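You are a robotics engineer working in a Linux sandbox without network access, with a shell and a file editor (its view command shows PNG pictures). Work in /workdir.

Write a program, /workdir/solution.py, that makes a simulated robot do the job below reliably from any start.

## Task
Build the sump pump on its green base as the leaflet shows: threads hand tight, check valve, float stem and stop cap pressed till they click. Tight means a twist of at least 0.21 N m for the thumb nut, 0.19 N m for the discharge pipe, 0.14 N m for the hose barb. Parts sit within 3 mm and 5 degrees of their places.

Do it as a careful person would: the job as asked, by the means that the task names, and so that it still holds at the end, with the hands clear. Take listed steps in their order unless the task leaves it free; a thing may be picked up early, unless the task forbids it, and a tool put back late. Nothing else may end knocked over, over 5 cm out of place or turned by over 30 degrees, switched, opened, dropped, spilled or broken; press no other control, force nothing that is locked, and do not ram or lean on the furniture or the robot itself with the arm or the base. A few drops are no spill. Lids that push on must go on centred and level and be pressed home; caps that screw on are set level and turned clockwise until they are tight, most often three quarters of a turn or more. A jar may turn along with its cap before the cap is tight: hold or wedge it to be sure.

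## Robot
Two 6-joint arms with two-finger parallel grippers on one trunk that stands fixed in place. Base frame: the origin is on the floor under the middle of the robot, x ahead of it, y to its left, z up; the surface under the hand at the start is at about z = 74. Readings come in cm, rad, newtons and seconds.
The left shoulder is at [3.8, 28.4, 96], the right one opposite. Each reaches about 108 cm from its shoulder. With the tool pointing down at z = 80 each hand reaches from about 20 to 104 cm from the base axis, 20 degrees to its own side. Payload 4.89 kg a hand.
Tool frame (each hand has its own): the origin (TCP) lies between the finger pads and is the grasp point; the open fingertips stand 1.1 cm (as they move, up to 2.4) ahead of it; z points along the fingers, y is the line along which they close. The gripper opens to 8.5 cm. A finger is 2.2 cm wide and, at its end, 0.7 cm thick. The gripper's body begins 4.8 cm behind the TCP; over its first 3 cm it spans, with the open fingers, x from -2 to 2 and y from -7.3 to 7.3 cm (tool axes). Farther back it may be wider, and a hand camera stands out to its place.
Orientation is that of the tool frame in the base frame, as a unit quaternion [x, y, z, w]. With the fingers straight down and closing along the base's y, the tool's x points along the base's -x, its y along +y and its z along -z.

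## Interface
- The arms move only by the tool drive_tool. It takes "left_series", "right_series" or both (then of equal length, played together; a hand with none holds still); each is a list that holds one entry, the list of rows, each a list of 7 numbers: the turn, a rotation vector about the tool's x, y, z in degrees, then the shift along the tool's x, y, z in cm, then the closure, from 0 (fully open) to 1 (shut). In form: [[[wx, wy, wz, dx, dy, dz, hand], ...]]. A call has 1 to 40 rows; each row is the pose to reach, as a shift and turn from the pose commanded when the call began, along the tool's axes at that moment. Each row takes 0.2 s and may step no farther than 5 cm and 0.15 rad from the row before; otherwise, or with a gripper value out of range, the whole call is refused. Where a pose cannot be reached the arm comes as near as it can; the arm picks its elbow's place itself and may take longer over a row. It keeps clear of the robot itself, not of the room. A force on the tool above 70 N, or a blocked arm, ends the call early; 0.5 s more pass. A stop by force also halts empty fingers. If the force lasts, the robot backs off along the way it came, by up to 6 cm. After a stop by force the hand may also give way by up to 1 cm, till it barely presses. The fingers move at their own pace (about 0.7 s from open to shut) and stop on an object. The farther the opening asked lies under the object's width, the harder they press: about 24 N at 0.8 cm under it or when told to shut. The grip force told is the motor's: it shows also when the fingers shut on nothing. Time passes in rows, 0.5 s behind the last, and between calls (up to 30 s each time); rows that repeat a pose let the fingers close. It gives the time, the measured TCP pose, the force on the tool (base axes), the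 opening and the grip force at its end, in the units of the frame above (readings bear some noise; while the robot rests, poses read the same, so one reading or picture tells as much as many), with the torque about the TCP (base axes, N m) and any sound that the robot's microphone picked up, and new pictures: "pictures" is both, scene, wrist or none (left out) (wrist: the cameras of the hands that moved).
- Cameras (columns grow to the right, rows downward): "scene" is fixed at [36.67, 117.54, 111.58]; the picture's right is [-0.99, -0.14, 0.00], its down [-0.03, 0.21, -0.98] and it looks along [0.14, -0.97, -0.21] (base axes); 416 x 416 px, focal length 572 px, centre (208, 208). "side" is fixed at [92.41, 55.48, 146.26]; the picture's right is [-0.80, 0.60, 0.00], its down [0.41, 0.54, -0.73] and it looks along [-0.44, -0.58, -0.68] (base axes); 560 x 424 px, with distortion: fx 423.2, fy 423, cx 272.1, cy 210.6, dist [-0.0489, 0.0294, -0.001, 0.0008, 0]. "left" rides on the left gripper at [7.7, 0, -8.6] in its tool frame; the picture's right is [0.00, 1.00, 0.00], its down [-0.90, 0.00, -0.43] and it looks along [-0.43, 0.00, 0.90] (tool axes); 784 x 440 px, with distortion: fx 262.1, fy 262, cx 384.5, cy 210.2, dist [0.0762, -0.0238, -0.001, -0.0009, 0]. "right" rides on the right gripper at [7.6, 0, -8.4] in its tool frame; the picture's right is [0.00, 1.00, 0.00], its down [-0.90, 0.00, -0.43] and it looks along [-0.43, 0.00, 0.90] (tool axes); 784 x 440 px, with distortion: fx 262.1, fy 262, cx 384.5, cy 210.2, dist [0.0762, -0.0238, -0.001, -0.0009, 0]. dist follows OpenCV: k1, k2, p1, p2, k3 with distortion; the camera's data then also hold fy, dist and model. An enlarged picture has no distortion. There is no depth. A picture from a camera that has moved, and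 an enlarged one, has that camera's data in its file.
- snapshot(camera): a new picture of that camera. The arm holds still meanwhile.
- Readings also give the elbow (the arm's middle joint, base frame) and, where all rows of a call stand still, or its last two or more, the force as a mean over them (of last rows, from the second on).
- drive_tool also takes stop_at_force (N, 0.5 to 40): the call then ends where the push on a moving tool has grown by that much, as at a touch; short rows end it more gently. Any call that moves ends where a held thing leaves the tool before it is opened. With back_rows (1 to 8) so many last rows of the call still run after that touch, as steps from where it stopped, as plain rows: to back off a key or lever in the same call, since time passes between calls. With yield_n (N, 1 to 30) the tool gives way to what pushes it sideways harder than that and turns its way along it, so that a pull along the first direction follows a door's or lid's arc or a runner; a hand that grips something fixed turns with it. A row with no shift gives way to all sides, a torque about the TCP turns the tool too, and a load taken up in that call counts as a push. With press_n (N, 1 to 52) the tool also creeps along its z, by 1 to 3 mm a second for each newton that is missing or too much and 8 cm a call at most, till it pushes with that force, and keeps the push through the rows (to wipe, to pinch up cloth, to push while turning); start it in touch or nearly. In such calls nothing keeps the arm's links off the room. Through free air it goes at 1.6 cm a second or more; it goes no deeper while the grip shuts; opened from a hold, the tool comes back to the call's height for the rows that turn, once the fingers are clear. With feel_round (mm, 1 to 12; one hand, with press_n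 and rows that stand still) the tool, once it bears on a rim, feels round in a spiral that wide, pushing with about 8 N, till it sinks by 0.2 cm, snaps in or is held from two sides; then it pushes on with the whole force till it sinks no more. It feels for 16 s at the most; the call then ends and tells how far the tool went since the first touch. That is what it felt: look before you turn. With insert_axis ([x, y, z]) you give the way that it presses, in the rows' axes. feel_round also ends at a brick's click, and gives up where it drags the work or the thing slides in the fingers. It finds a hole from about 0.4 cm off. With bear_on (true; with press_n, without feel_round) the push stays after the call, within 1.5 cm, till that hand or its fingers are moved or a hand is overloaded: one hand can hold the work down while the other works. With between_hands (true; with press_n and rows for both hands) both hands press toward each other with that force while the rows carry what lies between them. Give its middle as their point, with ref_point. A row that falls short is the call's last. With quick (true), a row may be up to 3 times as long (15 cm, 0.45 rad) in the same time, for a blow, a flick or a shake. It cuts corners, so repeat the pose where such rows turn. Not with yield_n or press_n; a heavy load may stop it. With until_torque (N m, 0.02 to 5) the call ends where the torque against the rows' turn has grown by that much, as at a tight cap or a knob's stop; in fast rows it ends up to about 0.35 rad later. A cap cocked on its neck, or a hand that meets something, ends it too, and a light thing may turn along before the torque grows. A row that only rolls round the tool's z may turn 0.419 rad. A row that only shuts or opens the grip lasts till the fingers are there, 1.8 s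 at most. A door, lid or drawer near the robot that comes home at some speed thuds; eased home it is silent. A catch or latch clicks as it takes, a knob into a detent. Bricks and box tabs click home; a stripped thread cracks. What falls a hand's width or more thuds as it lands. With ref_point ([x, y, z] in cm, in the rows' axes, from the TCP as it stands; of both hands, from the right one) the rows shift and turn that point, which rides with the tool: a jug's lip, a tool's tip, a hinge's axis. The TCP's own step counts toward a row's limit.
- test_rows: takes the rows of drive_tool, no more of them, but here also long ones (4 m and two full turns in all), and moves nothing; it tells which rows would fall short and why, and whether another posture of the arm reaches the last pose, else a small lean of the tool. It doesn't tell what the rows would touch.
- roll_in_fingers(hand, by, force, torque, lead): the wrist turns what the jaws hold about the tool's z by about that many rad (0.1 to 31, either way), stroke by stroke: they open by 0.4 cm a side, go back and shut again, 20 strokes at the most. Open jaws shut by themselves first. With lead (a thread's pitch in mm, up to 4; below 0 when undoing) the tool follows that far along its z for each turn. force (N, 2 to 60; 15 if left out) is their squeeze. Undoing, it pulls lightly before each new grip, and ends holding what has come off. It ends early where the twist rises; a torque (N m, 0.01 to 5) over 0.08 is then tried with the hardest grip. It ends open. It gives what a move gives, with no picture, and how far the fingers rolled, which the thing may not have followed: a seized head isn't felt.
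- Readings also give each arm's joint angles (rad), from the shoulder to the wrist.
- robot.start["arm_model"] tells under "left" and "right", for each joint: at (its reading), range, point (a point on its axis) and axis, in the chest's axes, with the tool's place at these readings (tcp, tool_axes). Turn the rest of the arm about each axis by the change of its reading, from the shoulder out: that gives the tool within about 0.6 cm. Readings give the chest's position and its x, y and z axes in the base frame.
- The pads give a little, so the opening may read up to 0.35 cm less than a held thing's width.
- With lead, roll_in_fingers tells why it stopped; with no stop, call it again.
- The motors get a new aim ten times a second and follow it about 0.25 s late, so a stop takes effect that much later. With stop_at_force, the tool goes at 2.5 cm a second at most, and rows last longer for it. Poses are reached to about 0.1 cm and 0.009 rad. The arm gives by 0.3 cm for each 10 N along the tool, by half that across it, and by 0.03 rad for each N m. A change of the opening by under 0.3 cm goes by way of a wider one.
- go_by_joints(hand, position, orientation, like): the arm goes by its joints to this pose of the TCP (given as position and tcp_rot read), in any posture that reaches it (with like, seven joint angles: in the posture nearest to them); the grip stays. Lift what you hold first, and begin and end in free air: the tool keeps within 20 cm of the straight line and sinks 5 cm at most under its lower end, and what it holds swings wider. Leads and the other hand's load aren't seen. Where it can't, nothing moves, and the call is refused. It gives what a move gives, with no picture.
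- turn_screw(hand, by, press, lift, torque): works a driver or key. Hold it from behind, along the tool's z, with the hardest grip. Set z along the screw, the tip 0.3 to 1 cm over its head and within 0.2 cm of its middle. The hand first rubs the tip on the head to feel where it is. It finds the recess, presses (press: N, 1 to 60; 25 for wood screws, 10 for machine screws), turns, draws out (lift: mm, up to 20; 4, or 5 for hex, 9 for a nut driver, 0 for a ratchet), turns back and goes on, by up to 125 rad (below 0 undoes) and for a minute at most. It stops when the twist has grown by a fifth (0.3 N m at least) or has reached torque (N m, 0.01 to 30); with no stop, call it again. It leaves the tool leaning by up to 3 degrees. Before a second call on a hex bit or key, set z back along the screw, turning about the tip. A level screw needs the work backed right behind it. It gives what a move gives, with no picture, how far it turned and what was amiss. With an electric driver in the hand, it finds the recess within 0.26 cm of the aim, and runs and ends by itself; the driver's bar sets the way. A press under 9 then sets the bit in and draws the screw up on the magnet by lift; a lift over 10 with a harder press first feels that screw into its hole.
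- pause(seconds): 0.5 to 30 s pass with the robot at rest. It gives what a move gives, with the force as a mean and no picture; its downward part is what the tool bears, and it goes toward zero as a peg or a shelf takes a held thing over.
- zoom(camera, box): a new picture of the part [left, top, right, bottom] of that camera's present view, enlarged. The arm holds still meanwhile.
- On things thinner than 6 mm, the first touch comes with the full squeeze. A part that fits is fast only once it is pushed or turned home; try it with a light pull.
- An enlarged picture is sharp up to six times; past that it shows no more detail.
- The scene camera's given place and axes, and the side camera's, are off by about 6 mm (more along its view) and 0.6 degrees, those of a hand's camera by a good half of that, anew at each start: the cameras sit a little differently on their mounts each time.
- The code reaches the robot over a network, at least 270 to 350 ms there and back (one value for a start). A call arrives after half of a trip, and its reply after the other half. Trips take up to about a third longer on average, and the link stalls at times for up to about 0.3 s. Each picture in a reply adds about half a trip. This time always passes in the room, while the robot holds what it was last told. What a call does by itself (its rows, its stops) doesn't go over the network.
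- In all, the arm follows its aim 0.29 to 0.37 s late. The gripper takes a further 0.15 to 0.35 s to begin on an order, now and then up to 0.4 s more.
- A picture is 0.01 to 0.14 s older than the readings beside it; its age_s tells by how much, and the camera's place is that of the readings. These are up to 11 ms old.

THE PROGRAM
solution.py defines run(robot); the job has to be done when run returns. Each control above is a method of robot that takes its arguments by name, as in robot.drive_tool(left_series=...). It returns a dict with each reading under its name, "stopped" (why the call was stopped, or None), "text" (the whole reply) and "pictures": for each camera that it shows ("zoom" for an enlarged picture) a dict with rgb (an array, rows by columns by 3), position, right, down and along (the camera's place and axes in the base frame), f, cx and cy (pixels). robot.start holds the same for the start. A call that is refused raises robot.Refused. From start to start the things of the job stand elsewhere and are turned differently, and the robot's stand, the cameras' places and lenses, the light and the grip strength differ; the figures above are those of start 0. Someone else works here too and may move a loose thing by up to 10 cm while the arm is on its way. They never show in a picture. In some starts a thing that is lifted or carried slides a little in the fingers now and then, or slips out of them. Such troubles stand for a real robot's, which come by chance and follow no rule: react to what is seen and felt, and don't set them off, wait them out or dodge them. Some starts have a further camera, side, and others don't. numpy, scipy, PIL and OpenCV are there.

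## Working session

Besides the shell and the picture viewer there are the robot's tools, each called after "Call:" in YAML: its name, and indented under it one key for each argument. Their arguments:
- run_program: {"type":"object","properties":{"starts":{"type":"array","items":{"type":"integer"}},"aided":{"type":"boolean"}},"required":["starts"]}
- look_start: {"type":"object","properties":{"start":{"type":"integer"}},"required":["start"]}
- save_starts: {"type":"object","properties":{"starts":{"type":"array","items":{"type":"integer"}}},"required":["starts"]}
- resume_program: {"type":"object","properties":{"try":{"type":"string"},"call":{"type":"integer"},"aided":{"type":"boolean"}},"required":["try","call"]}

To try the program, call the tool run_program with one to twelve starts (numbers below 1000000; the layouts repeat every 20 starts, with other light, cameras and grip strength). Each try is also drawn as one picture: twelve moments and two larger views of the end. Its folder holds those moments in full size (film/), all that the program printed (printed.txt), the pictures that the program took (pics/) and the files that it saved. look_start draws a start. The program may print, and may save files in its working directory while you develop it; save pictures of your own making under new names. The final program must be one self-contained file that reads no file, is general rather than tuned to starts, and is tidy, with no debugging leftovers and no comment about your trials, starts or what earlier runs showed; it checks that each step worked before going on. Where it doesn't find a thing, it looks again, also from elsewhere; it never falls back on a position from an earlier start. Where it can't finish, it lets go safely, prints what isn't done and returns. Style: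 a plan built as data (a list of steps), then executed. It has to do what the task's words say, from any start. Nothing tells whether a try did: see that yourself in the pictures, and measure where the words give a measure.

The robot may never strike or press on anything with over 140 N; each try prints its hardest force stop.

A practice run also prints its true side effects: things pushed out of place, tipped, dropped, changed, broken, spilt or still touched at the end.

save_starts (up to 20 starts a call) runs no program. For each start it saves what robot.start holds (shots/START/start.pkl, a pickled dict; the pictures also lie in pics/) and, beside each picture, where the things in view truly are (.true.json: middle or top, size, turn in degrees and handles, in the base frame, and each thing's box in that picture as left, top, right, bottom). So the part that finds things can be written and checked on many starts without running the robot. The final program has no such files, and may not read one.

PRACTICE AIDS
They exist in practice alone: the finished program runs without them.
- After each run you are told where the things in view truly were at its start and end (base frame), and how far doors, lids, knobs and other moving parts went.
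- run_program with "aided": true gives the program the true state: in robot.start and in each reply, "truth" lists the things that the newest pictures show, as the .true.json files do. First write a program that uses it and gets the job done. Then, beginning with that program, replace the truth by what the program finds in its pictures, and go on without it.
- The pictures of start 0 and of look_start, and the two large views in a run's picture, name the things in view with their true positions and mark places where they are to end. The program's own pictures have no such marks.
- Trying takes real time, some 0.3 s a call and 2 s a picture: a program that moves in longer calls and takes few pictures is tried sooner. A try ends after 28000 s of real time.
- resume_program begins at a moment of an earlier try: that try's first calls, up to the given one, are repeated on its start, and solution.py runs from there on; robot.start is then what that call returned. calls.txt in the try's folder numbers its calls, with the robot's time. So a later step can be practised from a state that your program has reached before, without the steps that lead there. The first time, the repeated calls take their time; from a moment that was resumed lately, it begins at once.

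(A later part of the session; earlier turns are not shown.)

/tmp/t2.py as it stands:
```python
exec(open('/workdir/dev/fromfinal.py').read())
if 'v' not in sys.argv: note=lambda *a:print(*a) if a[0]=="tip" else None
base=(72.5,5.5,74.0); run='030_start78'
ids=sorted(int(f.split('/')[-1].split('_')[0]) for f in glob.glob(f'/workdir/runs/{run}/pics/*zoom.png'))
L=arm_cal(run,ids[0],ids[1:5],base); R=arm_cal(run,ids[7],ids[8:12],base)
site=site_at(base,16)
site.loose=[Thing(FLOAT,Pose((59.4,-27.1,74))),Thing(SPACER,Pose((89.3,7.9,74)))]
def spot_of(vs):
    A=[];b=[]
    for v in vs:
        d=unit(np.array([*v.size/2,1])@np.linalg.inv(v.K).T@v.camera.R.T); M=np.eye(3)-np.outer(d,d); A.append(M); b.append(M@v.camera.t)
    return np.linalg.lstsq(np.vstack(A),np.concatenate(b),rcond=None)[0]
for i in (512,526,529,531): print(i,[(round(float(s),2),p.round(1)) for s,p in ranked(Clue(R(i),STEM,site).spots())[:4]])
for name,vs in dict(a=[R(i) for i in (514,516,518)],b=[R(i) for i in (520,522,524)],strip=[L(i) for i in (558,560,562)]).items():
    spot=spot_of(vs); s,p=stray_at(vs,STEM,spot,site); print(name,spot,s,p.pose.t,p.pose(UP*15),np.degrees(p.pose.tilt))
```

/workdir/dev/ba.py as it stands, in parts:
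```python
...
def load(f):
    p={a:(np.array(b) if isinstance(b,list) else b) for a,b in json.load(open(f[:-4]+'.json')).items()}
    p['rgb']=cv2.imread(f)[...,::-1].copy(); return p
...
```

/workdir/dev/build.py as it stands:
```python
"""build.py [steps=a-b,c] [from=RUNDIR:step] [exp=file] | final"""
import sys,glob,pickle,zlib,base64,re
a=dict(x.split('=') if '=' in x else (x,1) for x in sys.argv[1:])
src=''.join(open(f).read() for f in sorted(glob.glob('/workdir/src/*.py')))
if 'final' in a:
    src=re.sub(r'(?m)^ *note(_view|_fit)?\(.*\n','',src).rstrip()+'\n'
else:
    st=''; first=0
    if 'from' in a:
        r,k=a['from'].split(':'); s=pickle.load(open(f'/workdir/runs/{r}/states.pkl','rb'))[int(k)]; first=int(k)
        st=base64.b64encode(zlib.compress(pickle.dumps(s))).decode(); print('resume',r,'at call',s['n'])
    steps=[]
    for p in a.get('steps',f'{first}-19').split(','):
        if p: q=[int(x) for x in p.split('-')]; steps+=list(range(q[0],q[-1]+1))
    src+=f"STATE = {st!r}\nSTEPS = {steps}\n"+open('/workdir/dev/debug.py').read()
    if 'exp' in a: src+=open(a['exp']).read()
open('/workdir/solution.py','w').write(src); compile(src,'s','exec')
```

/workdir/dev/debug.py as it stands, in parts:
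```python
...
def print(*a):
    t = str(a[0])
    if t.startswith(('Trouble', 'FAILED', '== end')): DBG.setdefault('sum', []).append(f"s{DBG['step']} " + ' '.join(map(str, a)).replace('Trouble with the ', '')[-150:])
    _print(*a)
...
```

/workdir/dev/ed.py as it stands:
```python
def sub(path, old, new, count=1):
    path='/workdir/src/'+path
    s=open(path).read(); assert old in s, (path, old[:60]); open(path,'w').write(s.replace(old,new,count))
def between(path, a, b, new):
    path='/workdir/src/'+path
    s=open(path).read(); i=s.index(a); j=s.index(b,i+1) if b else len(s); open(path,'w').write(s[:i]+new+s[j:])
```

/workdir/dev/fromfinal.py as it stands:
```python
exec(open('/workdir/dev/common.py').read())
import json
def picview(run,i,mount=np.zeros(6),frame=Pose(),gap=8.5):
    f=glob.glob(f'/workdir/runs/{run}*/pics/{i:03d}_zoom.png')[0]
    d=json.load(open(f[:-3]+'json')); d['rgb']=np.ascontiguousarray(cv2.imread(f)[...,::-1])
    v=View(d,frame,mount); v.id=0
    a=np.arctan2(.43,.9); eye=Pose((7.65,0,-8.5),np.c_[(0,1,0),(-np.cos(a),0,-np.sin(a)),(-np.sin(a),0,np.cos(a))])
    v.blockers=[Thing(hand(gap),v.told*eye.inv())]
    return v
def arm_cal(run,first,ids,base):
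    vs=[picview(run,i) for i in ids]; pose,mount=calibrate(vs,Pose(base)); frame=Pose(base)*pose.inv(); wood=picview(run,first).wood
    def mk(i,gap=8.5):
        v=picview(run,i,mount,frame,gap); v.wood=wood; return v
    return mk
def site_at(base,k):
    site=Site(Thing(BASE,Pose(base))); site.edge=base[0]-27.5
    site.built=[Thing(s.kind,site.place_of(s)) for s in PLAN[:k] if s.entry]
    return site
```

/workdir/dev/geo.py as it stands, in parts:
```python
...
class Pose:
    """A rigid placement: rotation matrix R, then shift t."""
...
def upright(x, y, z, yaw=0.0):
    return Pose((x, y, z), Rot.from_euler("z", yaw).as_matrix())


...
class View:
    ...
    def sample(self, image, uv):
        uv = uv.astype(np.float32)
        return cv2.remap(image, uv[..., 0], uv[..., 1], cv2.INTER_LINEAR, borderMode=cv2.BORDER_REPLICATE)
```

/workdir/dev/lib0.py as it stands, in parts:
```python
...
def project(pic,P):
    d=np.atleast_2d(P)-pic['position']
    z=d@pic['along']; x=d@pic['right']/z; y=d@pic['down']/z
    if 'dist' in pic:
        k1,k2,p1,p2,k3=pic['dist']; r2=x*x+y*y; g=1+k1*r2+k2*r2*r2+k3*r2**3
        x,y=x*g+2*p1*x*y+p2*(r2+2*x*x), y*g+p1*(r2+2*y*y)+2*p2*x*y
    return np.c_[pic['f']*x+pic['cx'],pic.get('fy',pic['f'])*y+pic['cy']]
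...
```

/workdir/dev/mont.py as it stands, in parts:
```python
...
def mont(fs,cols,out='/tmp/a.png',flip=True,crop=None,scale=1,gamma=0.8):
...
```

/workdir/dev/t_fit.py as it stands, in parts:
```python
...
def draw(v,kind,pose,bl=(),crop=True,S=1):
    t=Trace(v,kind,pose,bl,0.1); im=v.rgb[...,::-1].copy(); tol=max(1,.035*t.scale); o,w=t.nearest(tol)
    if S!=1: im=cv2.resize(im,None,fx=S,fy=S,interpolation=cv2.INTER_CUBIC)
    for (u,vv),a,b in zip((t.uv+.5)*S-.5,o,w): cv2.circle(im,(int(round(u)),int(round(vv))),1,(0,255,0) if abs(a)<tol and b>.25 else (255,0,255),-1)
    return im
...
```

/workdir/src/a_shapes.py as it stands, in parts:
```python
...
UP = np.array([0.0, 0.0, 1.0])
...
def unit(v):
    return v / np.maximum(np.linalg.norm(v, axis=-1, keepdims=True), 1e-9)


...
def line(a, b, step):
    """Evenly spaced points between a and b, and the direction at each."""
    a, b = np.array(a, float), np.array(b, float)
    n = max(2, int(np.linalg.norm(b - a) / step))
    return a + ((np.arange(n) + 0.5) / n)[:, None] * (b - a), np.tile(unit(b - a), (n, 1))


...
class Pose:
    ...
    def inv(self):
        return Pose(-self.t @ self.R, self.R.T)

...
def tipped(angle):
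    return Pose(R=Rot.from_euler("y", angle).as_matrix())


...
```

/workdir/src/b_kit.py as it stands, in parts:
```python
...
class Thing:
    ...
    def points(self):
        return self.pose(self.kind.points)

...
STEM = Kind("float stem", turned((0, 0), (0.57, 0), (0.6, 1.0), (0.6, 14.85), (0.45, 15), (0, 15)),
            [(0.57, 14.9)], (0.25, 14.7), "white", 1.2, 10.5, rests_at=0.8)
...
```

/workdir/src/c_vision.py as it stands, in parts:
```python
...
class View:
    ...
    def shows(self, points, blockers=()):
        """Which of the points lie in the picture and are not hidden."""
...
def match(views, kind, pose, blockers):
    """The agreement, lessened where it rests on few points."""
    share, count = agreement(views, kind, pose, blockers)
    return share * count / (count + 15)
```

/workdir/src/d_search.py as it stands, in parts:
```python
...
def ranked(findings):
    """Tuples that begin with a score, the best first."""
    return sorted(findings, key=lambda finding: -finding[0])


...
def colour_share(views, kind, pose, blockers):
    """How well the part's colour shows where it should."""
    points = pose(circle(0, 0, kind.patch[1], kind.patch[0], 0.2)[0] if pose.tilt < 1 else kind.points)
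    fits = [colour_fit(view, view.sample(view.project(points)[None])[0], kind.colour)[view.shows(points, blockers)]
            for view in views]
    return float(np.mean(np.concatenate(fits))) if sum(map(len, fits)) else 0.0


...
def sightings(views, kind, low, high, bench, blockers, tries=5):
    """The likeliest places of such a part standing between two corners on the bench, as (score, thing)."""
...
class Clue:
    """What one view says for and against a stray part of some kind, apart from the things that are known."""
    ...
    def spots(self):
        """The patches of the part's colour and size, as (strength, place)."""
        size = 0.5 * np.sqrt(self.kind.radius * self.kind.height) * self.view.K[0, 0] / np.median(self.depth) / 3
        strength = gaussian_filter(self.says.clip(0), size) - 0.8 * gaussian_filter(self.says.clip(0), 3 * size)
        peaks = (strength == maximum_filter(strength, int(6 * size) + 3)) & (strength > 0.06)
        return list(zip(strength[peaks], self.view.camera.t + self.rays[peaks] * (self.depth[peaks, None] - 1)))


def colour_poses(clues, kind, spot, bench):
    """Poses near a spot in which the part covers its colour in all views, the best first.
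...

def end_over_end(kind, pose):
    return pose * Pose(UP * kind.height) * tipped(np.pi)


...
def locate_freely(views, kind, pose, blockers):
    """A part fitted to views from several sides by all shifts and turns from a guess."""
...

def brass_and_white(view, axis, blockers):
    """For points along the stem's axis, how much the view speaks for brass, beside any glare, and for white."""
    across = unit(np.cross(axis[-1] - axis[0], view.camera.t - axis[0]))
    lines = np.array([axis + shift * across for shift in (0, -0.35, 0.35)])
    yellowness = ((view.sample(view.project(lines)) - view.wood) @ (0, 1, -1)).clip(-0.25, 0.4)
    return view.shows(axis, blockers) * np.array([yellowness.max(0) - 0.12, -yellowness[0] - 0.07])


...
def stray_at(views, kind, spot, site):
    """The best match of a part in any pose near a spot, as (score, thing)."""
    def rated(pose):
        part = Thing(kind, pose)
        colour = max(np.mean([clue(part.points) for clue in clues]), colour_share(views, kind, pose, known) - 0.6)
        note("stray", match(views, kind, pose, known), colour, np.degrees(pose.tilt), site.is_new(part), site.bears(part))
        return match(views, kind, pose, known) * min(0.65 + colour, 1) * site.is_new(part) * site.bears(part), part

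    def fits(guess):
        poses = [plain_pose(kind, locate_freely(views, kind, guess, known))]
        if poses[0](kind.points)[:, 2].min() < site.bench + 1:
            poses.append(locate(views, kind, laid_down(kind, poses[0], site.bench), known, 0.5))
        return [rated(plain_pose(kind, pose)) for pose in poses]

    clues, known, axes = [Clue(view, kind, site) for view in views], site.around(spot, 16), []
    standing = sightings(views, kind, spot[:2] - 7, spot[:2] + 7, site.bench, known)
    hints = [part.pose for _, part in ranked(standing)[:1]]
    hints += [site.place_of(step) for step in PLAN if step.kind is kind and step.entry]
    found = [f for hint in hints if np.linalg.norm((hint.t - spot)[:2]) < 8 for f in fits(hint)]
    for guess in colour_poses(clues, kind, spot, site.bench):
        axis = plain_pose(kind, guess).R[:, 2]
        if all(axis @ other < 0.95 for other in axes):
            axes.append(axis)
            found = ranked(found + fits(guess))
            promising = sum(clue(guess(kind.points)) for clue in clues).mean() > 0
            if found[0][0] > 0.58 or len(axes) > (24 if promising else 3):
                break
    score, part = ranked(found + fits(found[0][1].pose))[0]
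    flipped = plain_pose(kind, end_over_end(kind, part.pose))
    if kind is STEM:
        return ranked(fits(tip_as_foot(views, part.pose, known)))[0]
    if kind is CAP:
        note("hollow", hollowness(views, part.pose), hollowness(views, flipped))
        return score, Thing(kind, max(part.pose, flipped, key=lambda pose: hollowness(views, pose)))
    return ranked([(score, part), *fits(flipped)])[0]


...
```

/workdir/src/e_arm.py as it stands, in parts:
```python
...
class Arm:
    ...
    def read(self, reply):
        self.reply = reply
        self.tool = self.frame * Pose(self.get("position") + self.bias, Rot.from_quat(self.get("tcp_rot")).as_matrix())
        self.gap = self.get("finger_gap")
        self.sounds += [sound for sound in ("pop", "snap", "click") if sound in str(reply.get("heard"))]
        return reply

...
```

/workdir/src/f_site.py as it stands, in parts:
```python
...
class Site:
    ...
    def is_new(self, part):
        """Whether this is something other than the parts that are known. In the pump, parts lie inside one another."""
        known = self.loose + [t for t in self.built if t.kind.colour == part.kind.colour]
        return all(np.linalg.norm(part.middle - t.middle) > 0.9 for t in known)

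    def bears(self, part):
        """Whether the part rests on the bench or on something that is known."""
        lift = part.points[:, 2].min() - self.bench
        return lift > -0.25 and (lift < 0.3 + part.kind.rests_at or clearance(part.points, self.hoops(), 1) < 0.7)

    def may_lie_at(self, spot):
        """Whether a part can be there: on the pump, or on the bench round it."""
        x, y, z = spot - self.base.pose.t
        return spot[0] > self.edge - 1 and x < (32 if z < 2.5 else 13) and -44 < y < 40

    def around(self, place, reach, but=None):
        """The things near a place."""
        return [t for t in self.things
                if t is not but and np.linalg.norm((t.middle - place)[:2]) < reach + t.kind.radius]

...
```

```bash
cd /workdir && export OMP_NUM_THREADS=1 OPENBLAS_NUM_THREADS=1 && for i in 004 006 009 011 014 024 027 029 032 034; do cp runs/030_start78/pics/${i}_* dev/keep/030_start78/pics; cp runs/029_start78/pics/${i}_* dev/keep/029_start78/pics; done; cp runs/030_start78/pics/5[1-7]?_* dev/keep/030_start78/pics; cp runs/029_start78/pics/{48,49,53,54}?_* dev/keep/029_start78/pics; sed -n 75,179p src/c_vision.py; sed -n '1,/return np.linalg.lstsq/p' /tmp/t2.py > dev/s78.py; cat > /tmp/t3.py <<'EOF'
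exec(open('/workdir/dev/s78.py').read())
vs=[R(i) for i in (512,514,516,522,524,526,531)]; known=site.things
rng=np.random.default_rng(0); best=[]
for a in np.arange(0,6.2,0.4):
  for t in (0.08,0.13,0.18):
    p=upright((70.2,-7.7,81.5),a)*tipped(t)*Pose(-7.5*UP); best.append((match(vs,STEM,p,known),p))
p=locate_freely(vs,STEM,ranked(best)[0][1],known); print(p.t,p(15*UP),p.tilt,match(vs,STEM,p,known))
va=[R(i) for i in (514,516,518)]
print(match(va,STEM,p,known),[Clue(v,STEM,site)(p(STEM.points)).mean() for v in va],colour_share(va,STEM,p,known),site.bears(Thing(STEM,p)))
for v in va+vs: print(brass_and_white(v,p(np.outer(np.arange(0.5,15,1),UP)),known)[1], brass_and_white(v,p(np.outer(np.arange(0.5,15,1),UP)),known)[0][0].round(2))
print([(s,t.pose.t) for s,t in sightings(va,STEM,np.array([63.8,-14]),np.array([77.8,0]),74,known)])
ims=[draw(v,STEM,p,known) for v in va[:2]+vs[3:5]]; mont(ims,2,scale=0.8)
EOF
python3 /tmp/t3.py
```

```text
    def offsets(self, pose, camera=None):
        """How many pixels each edge point moves across its edge if the model stands at pose."""
        return ((self.view.project(pose(self.points), camera) - self.uv) * self.normal).sum(-1)

    def support(self, offsets):
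        """How well the picture bears the edges out, summed, for each row of offsets."""
        index = np.clip(np.rint(offsets).astype(int) + self.reach, 0, 2 * self.reach)
        contrast = self.contrast[np.arange(len(self.points)), index]
        return (contrast / (contrast + 0.04)).sum(-1)

    def nearest(self, spread):
        """Offset and weight of the picture's edge next to each point; spread is in pixels."""
        c = self.contrast
        peak = (c[:, 1:-1] >= c[:, :-2]) & (c[:, 1:-1] > c[:, 2:])
        where = np.arange(1 - self.reach, self.reach)
        weight = peak * c[:, 1:-1] / (c[:, 1:-1] + 0.03)
        row, best = np.arange(len(c)), (weight * np.exp(-0.5 * (where / spread) ** 2)).argmax(1)
        left, middle, right = (c[row, best + k] for k in range(3))
        return where[best] + 0.5 * (left - right) / np.minimum(left - 2 * middle + right, -1e-6), weight[row, best]

    def agreement(self):
        """The share of the edge points that have an edge of the picture on them."""
        tolerance = max(1.0, 0.035 * self.scale)
        offset, weight = self.nearest(tolerance)
        return float(np.mean((abs(offset) < tolerance) * np.minimum(weight * 2.5, 1))) if len(offset) else 0.0


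class Freedom:
    """How a pose may change: by up to three shifts and three turns in the axes of a frame."""

    def __init__(self, pose, spans, frame=None):
        self.pose, self.frame = pose, frame or pose
        self.spans = np.diag(np.array(spans, float))[np.flatnonzero(spans)]
        self.none = np.zeros(len(self.spans))

    def __call__(self, shares):
        return self.frame.nudged(shares @ self.spans) * self.frame.inv() * self.pose


def slide(views, kind, blockers, freedom):
    """The pose at which the edges match best, searched on a grid over the whole freedom."""
    ways = np.eye(len(freedom.none))
    outer = kind.hoops[:, :3] + np.outer(kind.hoops[:, 3], (1, 0, 0))
    travel = np.array([np.linalg.norm(freedom(way)(outer) - freedom.pose(outer), axis=1).max() for way in ways])
    traces = [Trace(view, kind, freedom.pose, blockers, np.linalg.norm(travel)) for view in views]
    counts = np.clip(travel * max(t.scale for t in traces) / 1.2, 3, 30 if len(ways) < 3 else 10).astype(int)
    shares = np.stack(np.meshgrid(*[np.linspace(-1, 1, 2 * n + 1) for n in counts]), -1).reshape(-1, len(ways))
    support = sum(t.support(shares @ np.array([t.offsets(freedom(0.1 * way)) / 0.1 for way in ways])) for t in traces)
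    return freedom(shares[np.argmax(support - 1e-3 * (shares ** 2).sum(1))])


def edge_errors(traces, spread):
    """A function of pose and mount that tells how far the model's edges lie off those in the pictures."""
    aims = [t.nearest(max(1.0, spread * t.scale)) for t in traces]

    def errors(pose, mount=None):
        return np.concatenate([
            weight * np.arcsinh((t.offsets(pose, None if mount is None else t.view.told.nudged(mount)) - aim)
                                / max(0.5, spread * t.scale / 3))
            for t, (aim, weight) in zip(traces, aims)])

    return errors


def refine(views, kind, blockers, freedom):
    """The pose fitted closely to the edges next to it."""
    x = freedom.none
    for spread in (0.12, 0.06, 0.03):
        errors = edge_errors([Trace(view, kind, freedom(x), blockers, 2 * spread) for view in views], spread)
        x = least_squares(lambda x: np.r_[errors(freedom(x)), 3 * x], x, loss="soft_l1", max_nfev=12).x
    return freedom(x)


def calibrate(views, base):
    """The error of the camera's mount and the pose of the base, from views of it from several sides."""
    spans = np.array([0.3, 0.3, 0.3, 0.008, 0.008, 0.008, 1, 1, 0.3, 0.05])

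    def unpack(x):
        return upright(base.t + (x * spans)[6:9], base.yaw + (x * spans)[9]), (x * spans)[:6]

    poses = [slide([view], BASE, [], Freedom(base, (1.2, 1.2, 0, 0, 0, 0), view.camera)) for view in views]
    x = np.zeros(len(spans))
    for spread in (0.15, 0.1, 0.06, 0.03, 0.03):
        errors = edge_errors([Trace(view, BASE, pose, [], 2 * spread) for view, pose in zip(views, poses)], spread)
        x = least_squares(lambda x: np.r_[errors(*unpack(x)), 3 * x], x, loss="soft_l1", max_nfev=12).x
        pose, mount = unpack(x)
        poses = [pose] * len(views)
        for view in views:
            view.camera = view.told.nudged(mount)
    return pose, mount


def agreement(views, kind, pose, blockers):
    """The share of the model's visible edges that the views bear out, and how many points that is."""
    traces = [Trace(view, kind, pose, blockers, 0.1) for view in views]
    count = sum(len(t.points) for t in traces)
    return sum(t.agreement() * len(t.points) for t in traces) / max(count, 1), count


def match(views, kind, pose, blockers):
    """The agreement, lessened where it rests on few points."""
    share, count = agreement(views, kind, pose, blockers)
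    return share * count / (count + 15)


[69.65 -8.82 74.16] [70.82 -6.55 88.94] 0.1711718300559046 0.787734230479445
0.8031197271985799 [np.float64(-0.009807231418643229), np.float64(-0.03532181480070515), np.float64(-0.002075663477900951)] 0.7956219255360645 True
[-0.02 -0.02 -0.02 -0.01 -0.01 -0.01 -0.01 -0.01 -0.01 -0.    0.01  0.01  0.    0.01  0.13] -0.09
[ 0.12  0.12  0.12  0.13  0.13  0.13  0.13  0.11 -0.   -0.03 -0.03 -0.02 -0.02 -0.01  0.01] -0.28
[ 0.  0.  0.  0.  0.  0.  0. -0. -0. -0. -0. -0. -0. -0. -0.] -0.0
[0.11 0.11 0.12 0.12 0.12 0.12 0.12 0.13 0.13 0.13 0.13 0.13 0.13 0.14 0.15] -0.27
[-0.02 -0.02 -0.02 -0.01 -0.01 -0.01 -0.01 -0.01 -0.01 -0.    0.01  0.01  0.    0.01  0.13] -0.09
[ 0.12  0.12  0.12  0.13  0.13  0.13  0.13  0.11 -0.   -0.03 -0.03 -0.02 -0.02 -0.01  0.01] -0.28
[0.11 0.11 0.12 0.12 0.12 0.12 0.12 0.13 0.13 0.13 0.13 0.13 0.13 0.1  0.06] -0.26
[-0.04 -0.03 -0.03 -0.03 -0.02 -0.02 -0.02 -0.01 -0.01 -0.   -0.    0.    0.01  0.05  0.14] -0.13
[0.12 0.12 0.12 0.13 0.13 0.13 0.13 0.13 0.14 0.14 0.14 0.14 0.15 0.16 0.16] -0.27
[0.01 0.02 0.02 0.03 0.03 0.04 0.04 0.04 0.03 0.04 0.04 0.05 0.05 0.13 0.13] -0.16
[(0.09670436520973423, array([ 77.02, -12.1 ,  74.8 ])), (0.1946769422343348, array([71.4 , -7.16, 74.8 ])), (0.09656208695756581, array([75.95, -9.28, 74.8 ])), (0.11522660098704861, array([69.99, -6.92, 74.8 ])), (0.08180585063008519, array([74.43, -7.55, 74.8 ]))]
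```

View /tmp/a.png

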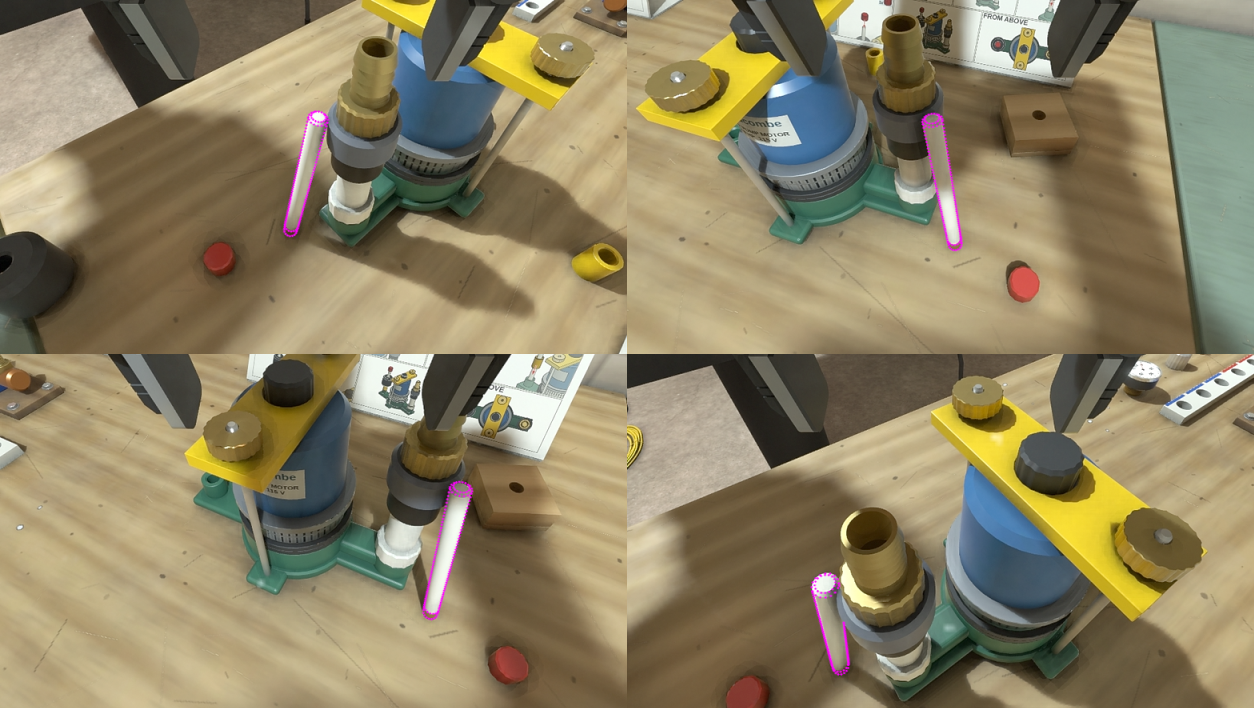

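```bash
cd /workdir && python3 - <<'EOF'
import cv2,numpy as np
ims=[]
for run,i,(x,y) in (('030',522,(540,320)),('030',516,(408,300)),('030',524,(262,385)),('030',526,(592,292)),('030',567,(648,228)),('029',488,(450,388)),('029',493,(608,165))):
    im=cv2.imread(f'runs/{run}_start78/pics/{i}_zoom.png')[::-1,::-1]
    ims.append(cv2.resize(cv2.getRectSubPix(np.ascontiguousarray(im),(70,90),(x,y-10)),None,fx=3,fy=3,interpolation=cv2.INTER_CUBIC))
cv2.imwrite('/tmp/a.png',np.hstack(ims))
EOF
```

```text
(no output)
```

View /tmp/a.png

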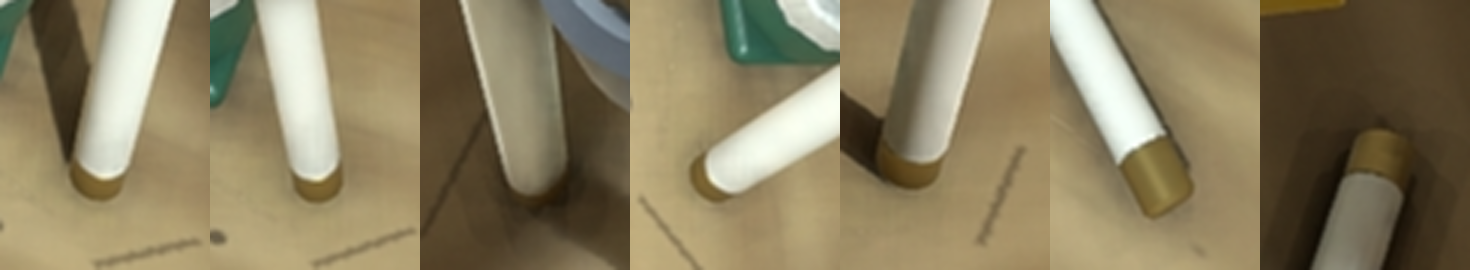

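```bash
cd /workdir && export OMP_NUM_THREADS=1 OPENBLAS_NUM_THREADS=1 && sed -n 1,32p src/a_shapes.py && cat > /tmp/t4.py <<'EOF'
exec(open('/workdir/dev/s78.py').read())
print(cv2.__version__)
v=L(555); sp=ranked(Clue(v,STEM,site).spots())[:3]; print(sp)
vs=[L(i) for i in (558,560,562)]
for _,spot in sp:
    s,p=stray_at(vs,STEM,spot,site); print(spot,s,p.pose.t,p.pose(UP*15),np.degrees(p.pose.tilt))
ims=[]
for v in [R(i) for i in (514,516)]+[L(558),R(524)]:
    t=time.time(); seg=cv2.createLineSegmentDetector(scale=0.5).detect(np.uint8((v.log[...,2]-2.7)*87))[0].reshape(-1,2,2); n=np.linalg.norm(seg[:,0]-seg[:,1],axis=1); print(time.time()-t,len(seg),(n>35).sum())
    im=np.ascontiguousarray(v.rgb[...,::-1])
    for a,b in seg[n>35]: cv2.line(im,tuple(map(int,a)),tuple(map(int,b)),(255,0,255),1)
    ims.append(im)
mont(ims,2,scale=0.7)
EOF
python3 /tmp/t4.py
```

```text
"""Builds the sump pump on its green base, in the order of the leaflet.

Every part is found by matching a model of its edges to the pictures of the hand cameras. It is
gripped from above, measured again between the fingers, brought over its place and then set down,
pressed till it clicks or screwed tight, as PLAN says. Lengths are in cm, angles in rad.
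"""
from collections import Counter
from copy import copy
from dataclasses import dataclass, replace
from functools import cache, cached_property
from itertools import product, takewhile

import cv2
import numpy as np
from scipy.ndimage import gaussian_filter, map_coordinates, maximum_filter
from scipy.optimize import least_squares, linear_sum_assignment
from scipy.spatial.distance import cdist
from scipy.spatial.transform import Rotation as Rot

UP = np.array([0.0, 0.0, 1.0])


# ---------------------------------------------------------------------------------------------
# Poses and solids
# ---------------------------------------------------------------------------------------------

def unit(v):
    return v / np.maximum(np.linalg.norm(v, axis=-1, keepdims=True), 1e-9)


def wrap(angle):
    return (angle + np.pi) % (2 * np.pi) - np.pi
4.12.0
[(np.float64(0.6462284753166896), array([59.87, 42.41, 74.99])), (np.float64(0.530777841205559), array([66.9 , 46.58, 74.95])), (np.float64(0.22221751054820416), array([51.79, 40.49, 75.  ]))]
tip 41.7 51.7
[59.87 42.41 74.99] 0.4496535406112671 [67.63 40.06 75.07] [67.65 55.06 75.04] 90.11539066692981
tip 41.7 51.7
[66.9  46.58 74.95] 0.45125330646832784 [67.63 40.06 75.07] [67.65 55.06 75.04] 90.09429123497003
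tip 31.7 28.6
[51.79 40.49 75.  ] 0.2097243831574338 [59.09 42.09 74.  ] [59.09 42.09 89.  ] 0.0
0.009634733200073242 313 66
0.007887840270996094 298 48
0.007165670394897461 173 28
0.009457588195800781 370 75
```

View /tmp/a.png

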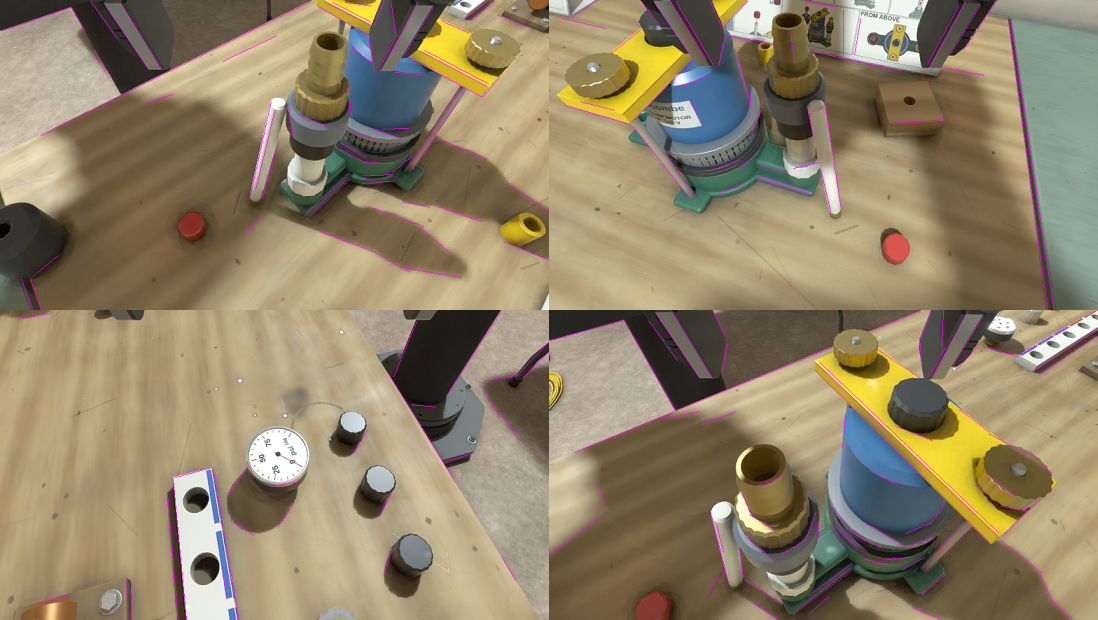

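```bash
cd /workdir && export OMP_NUM_THREADS=1 OPENBLAS_NUM_THREADS=1 && cat > /tmp/e.py <<'EOF'
exec(open('dev/ed.py').read())
sub('a_shapes.py','import product, takewhile','import combinations, product, takewhile')
sub('d_search.py','def end_over_end(','''def straight_edges(view):
    """For each long straight edge in the view, the rays to its ends. Their cross product points to its dark side."""
    lines = cv2.createLineSegmentDetector(scale=0.5).detect(np.uint8(87 * (view.log[..., 2] - 2.7)))[0]
    ends = np.reshape([] if lines is None else lines, (-1, 2, 2))
    ends = ends[np.linalg.norm(ends[:, 1] - ends[:, 0], axis=1) > 30]
    return unit(np.insert(ends, 2, 1, axis=2) @ np.linalg.inv(view.K).T @ view.camera.R.T)


def stem_poses(views, spot, bench, blockers):
    """Poses near a spot in which the stem's sides run along straight edges of two views, the best first."""
    edges, guesses = {view: straight_edges(view) for view in views}, []
    for pair in combinations(views, 2):
        eyes = np.array([view.camera.t for view in pair])
        for rays in map(np.array, product(*(edges[view] for view in pair))):
            normals = unit(np.cross(rays[:, 0], rays[:, 1]))
            if abs(normals[0] @ normals[1]) < 0.98:
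                axis = unit(np.cross(*normals)) * np.copysign(1, np.cross(*normals)[2])
                point = np.linalg.solve([*normals, axis], [*(normals * eyes).sum(1) - STEM.radius, axis @ spot])
                ahead = np.cross(normals, axis)
                depths = ((point - eyes) * ahead).sum(1)[:, None] / (rays * ahead[:, None]).sum(2)
                ends = np.sort((eyes[:, None] + depths[..., None] * rays - point) @ axis)
                start = (bench - point[2]) / axis[2] if axis[2] > 0.7 else ends.mean() - STEM.height / 2
                if np.linalg.norm(point - spot) < 8 and np.ptp(ends) < STEM.height + 1 and depths.min() > 0:
                    pose = upright(point + start * axis, np.arctan2(axis[1], axis[0])) * tipped(np.arccos(axis[2]))
                    guesses.append(((ends[:, 1].min() - ends[:, 0].max()) * (pose.t[2] > bench - 1.5), pose))
    return [pose for _, pose in ranked((match(views, STEM, pose, blockers), pose) for _, pose in ranked(guesses)[:30])]


def end_over_end(''')
sub('d_search.py','''    for guess in colour_poses(clues, kind, spot, site.bench):
''','''    if kind is STEM:
        found += [f for guess in stem_poses(views, spot, site.bench, known)[:3] for f in fits(guess)]
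    for guess in colour_poses(clues, kind, spot, site.bench):
''')
between('d_search.py','def brass_and_white','    yellowness = ((view','''def brass_and_white(view, axis, blockers):
    """For points along the stem's axis, how much the view speaks for brass, beside any glare, and for white."""
    across = unit(np.cross(axis[-1] - axis[0], view.camera.t - axis[0]))
    facing = unit(np.cross(across, axis[-1] - axis[0]))
    lines = np.array([axis + STEM.radius * (np.cos(a) * facing + np.sin(a) * across) for a in (0, -0.6, 0.6)])
''')
sub('d_search.py','view.shows(axis, blockers) * np.array','view.shows(lines[0], blockers) * np.array')
sub('d_search.py','''        return match(views, kind, pose, known) * min(0.65 + colour, 1) * site.is_new(part) * site.bears(part), part
''','''        return match(views, kind, pose, known) * min(0.65 + colour, 1) * site.credit(part), part
''')
sub('f_site.py','''    def around(self''','''    def credit(self, part):
        """From 0 to 1, how far such a find is to be believed. Beside the kit lies other work with like parts."""
        among_kit = -36 < (part.middle - self.base.pose.t)[1] < 31
        return (self.may_lie_at(part.points.min(0)) and self.is_new(part) and self.bears(part)) * (1 if among_kit else 0.85)

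    def around(self''')
EOF
python3 /tmp/e.py; python3 - <<'EOF'
import pickle,glob,numpy as np
C=pickle.load(open('/workdir/dev/cases.pkl','rb'))
B={}
for i,c in enumerate(C):
    if c['run'] not in B:
        st=pickle.load(open(f"/workdir/runs/{c['run']}/states.pkl",'rb')); B[c['run']]=next(iter(st.values()))['base'][1][0]
    r=c['mid']-B[c['run']]*(1,1,0)
    if c['score']>0.3 and (not -33<r[1]<28 or r[0]>13) or 0.36<c['score']<0.52: print(i,c['run'][:3],c['run'][9:],c['kind'],c['score'],r.round(0),round(c['tilt']),end=' | ')
EOF
```

```text
37 024 49 shaft seal 0.47 [-13.  -7.   1.] 0 | 40 024 49 thumb nut 0.76 [13.  6.  1.] 0 | 48 024 57 intake screen 0.51 [-16.  21.   1.] 0 | 58 026 58 check valve 0.51 [-20.  -7.   2.] 90 | 59 026 58 check valve 0.51 [-20.  -7.   2.] 90 | 62 026 59 thrust bush 0.43 [-12.   2.   2.] 83 | 63 026 59 thrust bush 0.44 [-12.   2.   2.] 85 | 88 026 60 impeller 0.42 [-27. -13.  15.] 116 | 112 026 62 intake screen 0.38 [-13.  18.   1.] 0 | 125 026 62 intake screen 0.39 [-13.  18.   1.] 0 | 134 026 63 float stem 0.33 [ -6. -38.   6.] 24 | 138 026 63 float stem 0.32 [-17. -35.   6.] 39 | 144 026 63 float stem 0.34 [-12.  35.   7.] 29 | 145 026 63 float stem 0.33 [-15.  36.   7.] 33 | 157 026 63 float stem 0.32 [-15. -33.   8.] 12 | 161 026 63 float stem 0.33 [-13.  39.   7.] 24 | 169 026 63 impeller 0.41 [-11.   7.   2.] 118 | 173 026 63 impeller 0.42 [-12.   7.   1.] 117 | 178 026 63 float stem 0.79 [ 17. -24.   8.] 0 | 184 026 63 impeller 0.77 [15. 11.  4.] 0 | 192 026 64 impeller 0.39 [-13. -22.  19.] 113 | 213 026 65 impeller 0.32 [ -6. -47.   5.] 157 | 214 026 65 impeller 0.43 [-24. -21.  20.] 13 | 218 026 65 impeller 0.33 [ -6. -47.   5.] 155 | 227 026 66 impeller 0.42 [-15. -23.  18.] 64 | 232 026 66 impeller 0.38 [-15. -23.  18.] 72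 | 236 026 67 thrust bush 0.67 [14. 17.  2.] 90 | 244 026 67 shaft seal 0.43 [-15.   5.   1.] 0 | 253 026 68 shaft seal 0.46 [ 24. -20.   1.] 0 | 269 026 69 impeller 0.31 [-17. -39.  20.] 109 | 316 027 121 impeller 0.8 [14. -6.  2.] 110 | 329 028 119 stop cap 0.73 [15.  6.  1.] 0 | 335 028 143 float stem 0.4 [-7. 45.  1.] 90 | 
```

```bash
cd /workdir && export OMP_NUM_THREADS=1 OPENBLAS_NUM_THREADS=1 && cat > /tmp/e.py <<'EOF'
exec(open('dev/ed.py').read())
between('f_site.py','        among_kit =','    def around(self','''        y = (part.middle - self.base.pose.t)[1]
        return (self.is_new(part) and self.bears(part)) * 0.97 ** max(y - 31, -36 - y, 0)

''')
EOF
python3 /tmp/e.py; cat > /tmp/t5.py <<'EOF'
exec(open('/workdir/dev/s78.py').read())
v=R(514); ok=[]
for r in straight_edges(v):
    n=unit(np.cross(*r)); m=v.camera.t+30*r.mean(0); a,b=v.sample(v.project(np.array([[m+0.2*n,m-0.2*n]])))[0,:,2]; ok.append(a<b)
print('dark side',np.mean(ok))
for name,vs,spot in [('a',[R(i) for i in (514,516,518)],None),('b',[R(i) for i in (520,522,524)],None),('b',[R(i) for i in (520,522,524)],np.array([71,-7,75.])),('strip',[L(i) for i in (558,560,562)],np.array([59.87,42.41,74.99]))]:
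    spot=spot_of(vs) if spot is None else spot; t=time.time(); known=site.around(spot,16)
    print([(round(match(vs,STEM,p,known),2),p.t.round(1),round(p.tilt,2)) for p in stem_poses(vs,spot,74,known)[:3]],time.time()-t)
    s,p=stray_at(vs,STEM,spot,site); print(name,spot,s,p.pose.t,p.pose(UP*15),np.degrees(p.pose.tilt),time.time()-t)
EOF
python3 /tmp/t5.py
```

```text
dark side 0.978494623655914
[(0.65, array([69.6, -8.8, 74. ]), 0.17), (0.64, array([69.7, -8.9, 74. ]), 0.18), (0.54, array([69.7, -8.8, 74. ]), 0.17)] 2.9788637161254883
a [70.81 -7.01 82.71] 0.6994896708991319 [69.63 -8.78 74.13] [70.83 -6.53 88.91] 9.797702644505538 9.663660526275635
[(0.45, array([73. , 27. , 83.7]), 1.57), (0.32, array([ 86.5, -19.6,  74.6]), 1.08), (0.3, array([70.9, 17.2, 75.3]), 0.92)] 3.72287917137146
b [68.14  1.66 82.68] 0.26145216664924287 [69.29  7.82 75.48] [69.29  7.82 90.48] 0.0 14.114245414733887
[(0.56, array([69.8, -8.9, 74. ]), 0.18), (0.4, array([71.9, -9. , 74. ]), 0.41), (0.38, array([75.8, -2.3, 74. ]), 0.21)] 3.7102932929992676
b [71. -7. 75.] 0.6517255591985883 [69.62 -8.84 74.11] [70.78 -6.55 88.89] 9.817931186799559 11.162062883377075
[(0.47, array([65.8, 52.7, 73. ]), 1.57), (0.34, array([66.1, 71.2, 75.3]), 1.57), (0.34, array([65.4, 41.2, 74. ]), 0.47)] 0.9075047969818115
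tip 42.6 51.1
strip [59.87 42.41 74.99] 0.3224373824330793 [67.63 40.06 75.07] [67.65 55.06 75.05] 90.08462435195953 8.72676134109497
```

```bash
cd /workdir && export OMP_NUM_THREADS=1 OPENBLAS_NUM_THREADS=1 && cat > /tmp/e.py <<'EOF'
exec(open('dev/ed.py').read())
between('d_search.py','def stem_poses','def end_over_end(','''def stem_along(eyes, rays, bench):
    """The stem with a side on one edge in each of two views: the length that both edges share, and its pose."""
    normals = unit(np.cross(rays[:, 0], rays[:, 1]))
    if abs(normals[0] @ normals[1]) > 0.98:
        return 0, Pose()
    axis = unit(np.cross(*normals))
    axis *= np.copysign(1, axis[2])
    point = np.linalg.solve([*normals, axis], [*(normals * eyes).sum(1) - STEM.radius, 0])
    ahead = np.cross(normals, axis)
    depths = ((point - eyes) * ahead).sum(1)[:, None] / (rays * ahead[:, None]).sum(2)
    ends = np.sort((eyes[:, None] + depths[..., None] * rays) @ axis)
    foot = (bench - point[2]) / axis[2] if axis[2] > 0.7 else ends.mean() - STEM.height / 2
    shared = (ends[:, 1].min() - ends[:, 0].max()) * (np.ptp([*ends.flat, foot]) < STEM.height + 1)
    return shared, upright(point + foot * axis, np.arctan2(axis[1], axis[0])) * tipped(np.arccos(axis[2]))


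def stem_poses(views, spot, bench, blockers):
    """Poses near a spot in which the stem runs along straight edges of the views, the best first."""
    edges = {view: straight_edges(view) for view in views}
    guesses = [stem_along(np.array([a.camera.t, b.camera.t]), np.array(rays), bench)
               for a, b in combinations(views, 2) for rays in product(edges[a], edges[b])]
    near = [pose for shared, pose in ranked(guesses)
            if shared > 0 and pose.t[2] > bench - 1.5 and np.linalg.norm(Thing(STEM, pose).middle - spot) < 12]
    return sorted(near[:30], key=lambda pose: -match(views, STEM, pose, blockers))


''')
EOF
python3 /tmp/e.py; (python3 /tmp/t5.py | grep -v "^\[" > /tmp/o1 & python3 dev/t_tip.py 47,278,295-300,312,323,326,332,336,134,144,161,178,335 /tmp/b.png > /tmp/o2; wait; cat /tmp/o1; cut -c1-110 /tmp/o2); python3 dev/build.py steps=
```

```text
dark side 0.978494623655914
a [70.81 -7.01 82.71] 0.6994896708991319 [69.63 -8.78 74.13] [70.83 -6.53 88.91] 9.797702644505538 10.254880428314209
b [68.14  1.66 82.68] 0.6517097323979654 [69.62 -8.84 74.11] [70.78 -6.55 88.89] 9.818040769618987 12.12175703048706
b [71. -7. 75.] 0.6517097323979654 [69.62 -8.84 74.11] [70.78 -6.55 88.89] 9.818040769618987 12.475077390670776
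tip 42.6 51.1
strip [59.87 42.41 74.99] 0.3224373824330793 [67.63 40.06 75.07] [67.65 55.06 75.05] 90.08462435195953 9.185279369354248
tip 90.2 67.2 47 024_start56 float stem was 0.86 90 now 0.81 90 [47.6 22.1  0.6] d 0.01 6 s
tip 49.1 32.8 278 027_start103 float stem was 0.8 90 now 0.78 90 [42.87 -1.19  0.6 ] d 0.03 5 s
tip 50.4 71.3 295 027_start114 float stem was 0.62 90 now 0.79 90 [48.9  16.13  0.6 ] d 3.2 5 s
tip 69.8 51.5 296 027_start114 float stem was 0.77 90 now 0.76 90 [49.42 16.54  0.57] d 0.02 5 s
tip 50.3 70.9 297 027_start114 float stem was 0.72 76 now 0.67 104 [61.96 18.13  2.34] d 0.08 5 s
tip 77.1 56.1 298 027_start114 float stem was 0.88 90 now 0.82 90 [46.22 15.4   0.58] d 0.15 4 s
tip 74.2 50.5 299 027_start114 float stem was 0.76 76 now 0.75 77 [58.13 16.82  2.35] d 0.06 4 s
tip 64.3 42.6 300 027_start114 float stem was 0.7 90 now 0.79 90 [43.1  23.12  0.52] d 0.93 5 s
tip 46.4 21.8 312 027_start119 float stem was 0.64 90 now 0.62 90 [47.51 -1.44  0.54] d 0.11 6 s
tip 48.0 68.8 323 028_start112 float stem was 0.82 90 now 0.82 90 [77.22 10.77  0.58] d 0.01 8 s
tip 43.5 65.5 326 028_start114 float stem was 0.82 90 now 0.82 90 [52.23  9.43  0.6 ] d 0.01 6 s
tip 29.5 54.0 332 028_start121 float stem was 0.76 90 now 0.77 90 [52.18  7.34  0.6 ] d 0.01 6 s
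tip 46.9 26.1 336 028_start143 float stem was 0.69 90 now 0.69 90 [44.3   4.81  0.6 ] d 0.01 7 s
tip 38.8 34.4 134 026_start63 float stem was 0.33 24 now 0.0 143 [ 50.86 -48.77  10.98] d 7.27 9 s
tip 30.7 40.4 144 026_start63 float stem was 0.34 29 now 0.3 90 [57.49 32.68  1.11] d 11.69 11 s
tip 36.1 33.1 161 026_start63 float stem was 0.33 24 now 0.31 90 [55.42 31.7   3.58] d 7.08 13 s
178 026_start63 float stem was 0.79 0 now 0.78 0 [ 79.88 -33.37   8.33] d 0.0 4 s
tip 21.7 22.2 335 028_start143 float stem was 0.4 90 now 0.22 109 [58.12 35.66  5.29] d 5.55 12 s
```

Call:
resume_program:
  try: "030_start78"
  call: 0

```text
refused: call: 1 to 630 in that try
```

Call:
run_program:
  starts: [78]
  aided: true

```text
start 78: the program ran to its end; ended at 68 s after 32 calls; force stops 0; side effects: none; picture: runs/031_start78/film.png
truly, at the start (base frame, cm): thrust bush middle [64.4, 21.3, 74.4], turned 112.0 degrees; impeller middle [55.3, 20.4, 78.2], turned -97.0 degrees; inlet plate middle [69.1, 30.9, 75.3], turned -85.0 degrees; intake screen middle [53.2, 30.7, 75.4], turned -177.0 degrees; seal plate middle [82.8, 29.3, 75.4], turned -74.0 degrees; shaft seal middle [60.5, 8.4, 74.6], turned -3.0 degrees; pump motor middle [52.8, -8.2, 79.0], turned 178.0 degrees; pump yoke middle [51.3, 7.3, 74.5], turned 1.0 degrees; float spacer middle [89.3, 7.9, 75.5], turned 30.0 degrees; float middle [59.4, -27.1, 76.5], turned 151.0 degrees; thumb nut middle [57.7, 1.5, 74.7], turned 0.0 degrees; thumb nut middle [83.4, 14.4, 74.7], turned -96.0 degrees; discharge pipe middle [73.5, -12.3, 78.2], turned 171.0 degrees; check valve middle [52.9, -16.8, 77.0], turned -101.0 degrees; hose barb middle [73.1, -22.0, 76.5], turned -36.0 degrees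; float stem middle [85.0, -13.6, 82.3], turned -68.0 degrees
truly, at the end (base frame, cm): thrust bush middle [64.4, 21.3, 74.4], turned 112.0 degrees; impeller middle [55.3, 20.4, 78.2], turned -97.0 degrees; inlet plate middle [69.1, 30.9, 75.3], turned -85.0 degrees; intake screen middle [53.2, 30.7, 75.4], turned -177.0 degrees; seal plate middle [82.8, 29.3, 75.4], turned -74.0 degrees; shaft seal middle [60.5, 8.4, 74.6], turned -3.0 degrees; pump motor middle [52.8, -8.2, 79.0], turned 178.0 degrees; pump yoke middle [51.3, 7.3, 74.5], turned 1.0 degrees; float spacer middle [89.3, 7.9, 75.5], turned 30.0 degrees; float middle [59.4, -27.1, 76.5], turned 151.0 degrees; thumb nut middle [57.7, 1.5, 74.7], turned 0.0 degrees; thumb nut middle [83.4, 14.4, 74.7], turned -96.0 degrees; discharge pipe middle [73.5, -12.3, 78.2], turned 171.0 degrees; check valve middle [52.9, -16.8, 77.0], turned -101.0 degrees; hose barb middle [73.1, -22.0, 76.5], turned -36.0 degrees; float stem middle [85.0, -13.6, 82.3], turned -68.0 degrees
                                                                                                                                                                                                                                                                                                                                                                                                                                                                                                                                                                                                                                                                                                                                                                                                                                                                                                                                                                                                                                                                                                                                                                                                                                                                                                                                                                                                 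                                                                                                                                                                                                                                                                                                                                                                                                                                                                                                                                                                                                                                                                                                                                                                                                                                                                                                                                                                                                                                                                                                                                                               .
s-1 == end after call 32, real 78
```

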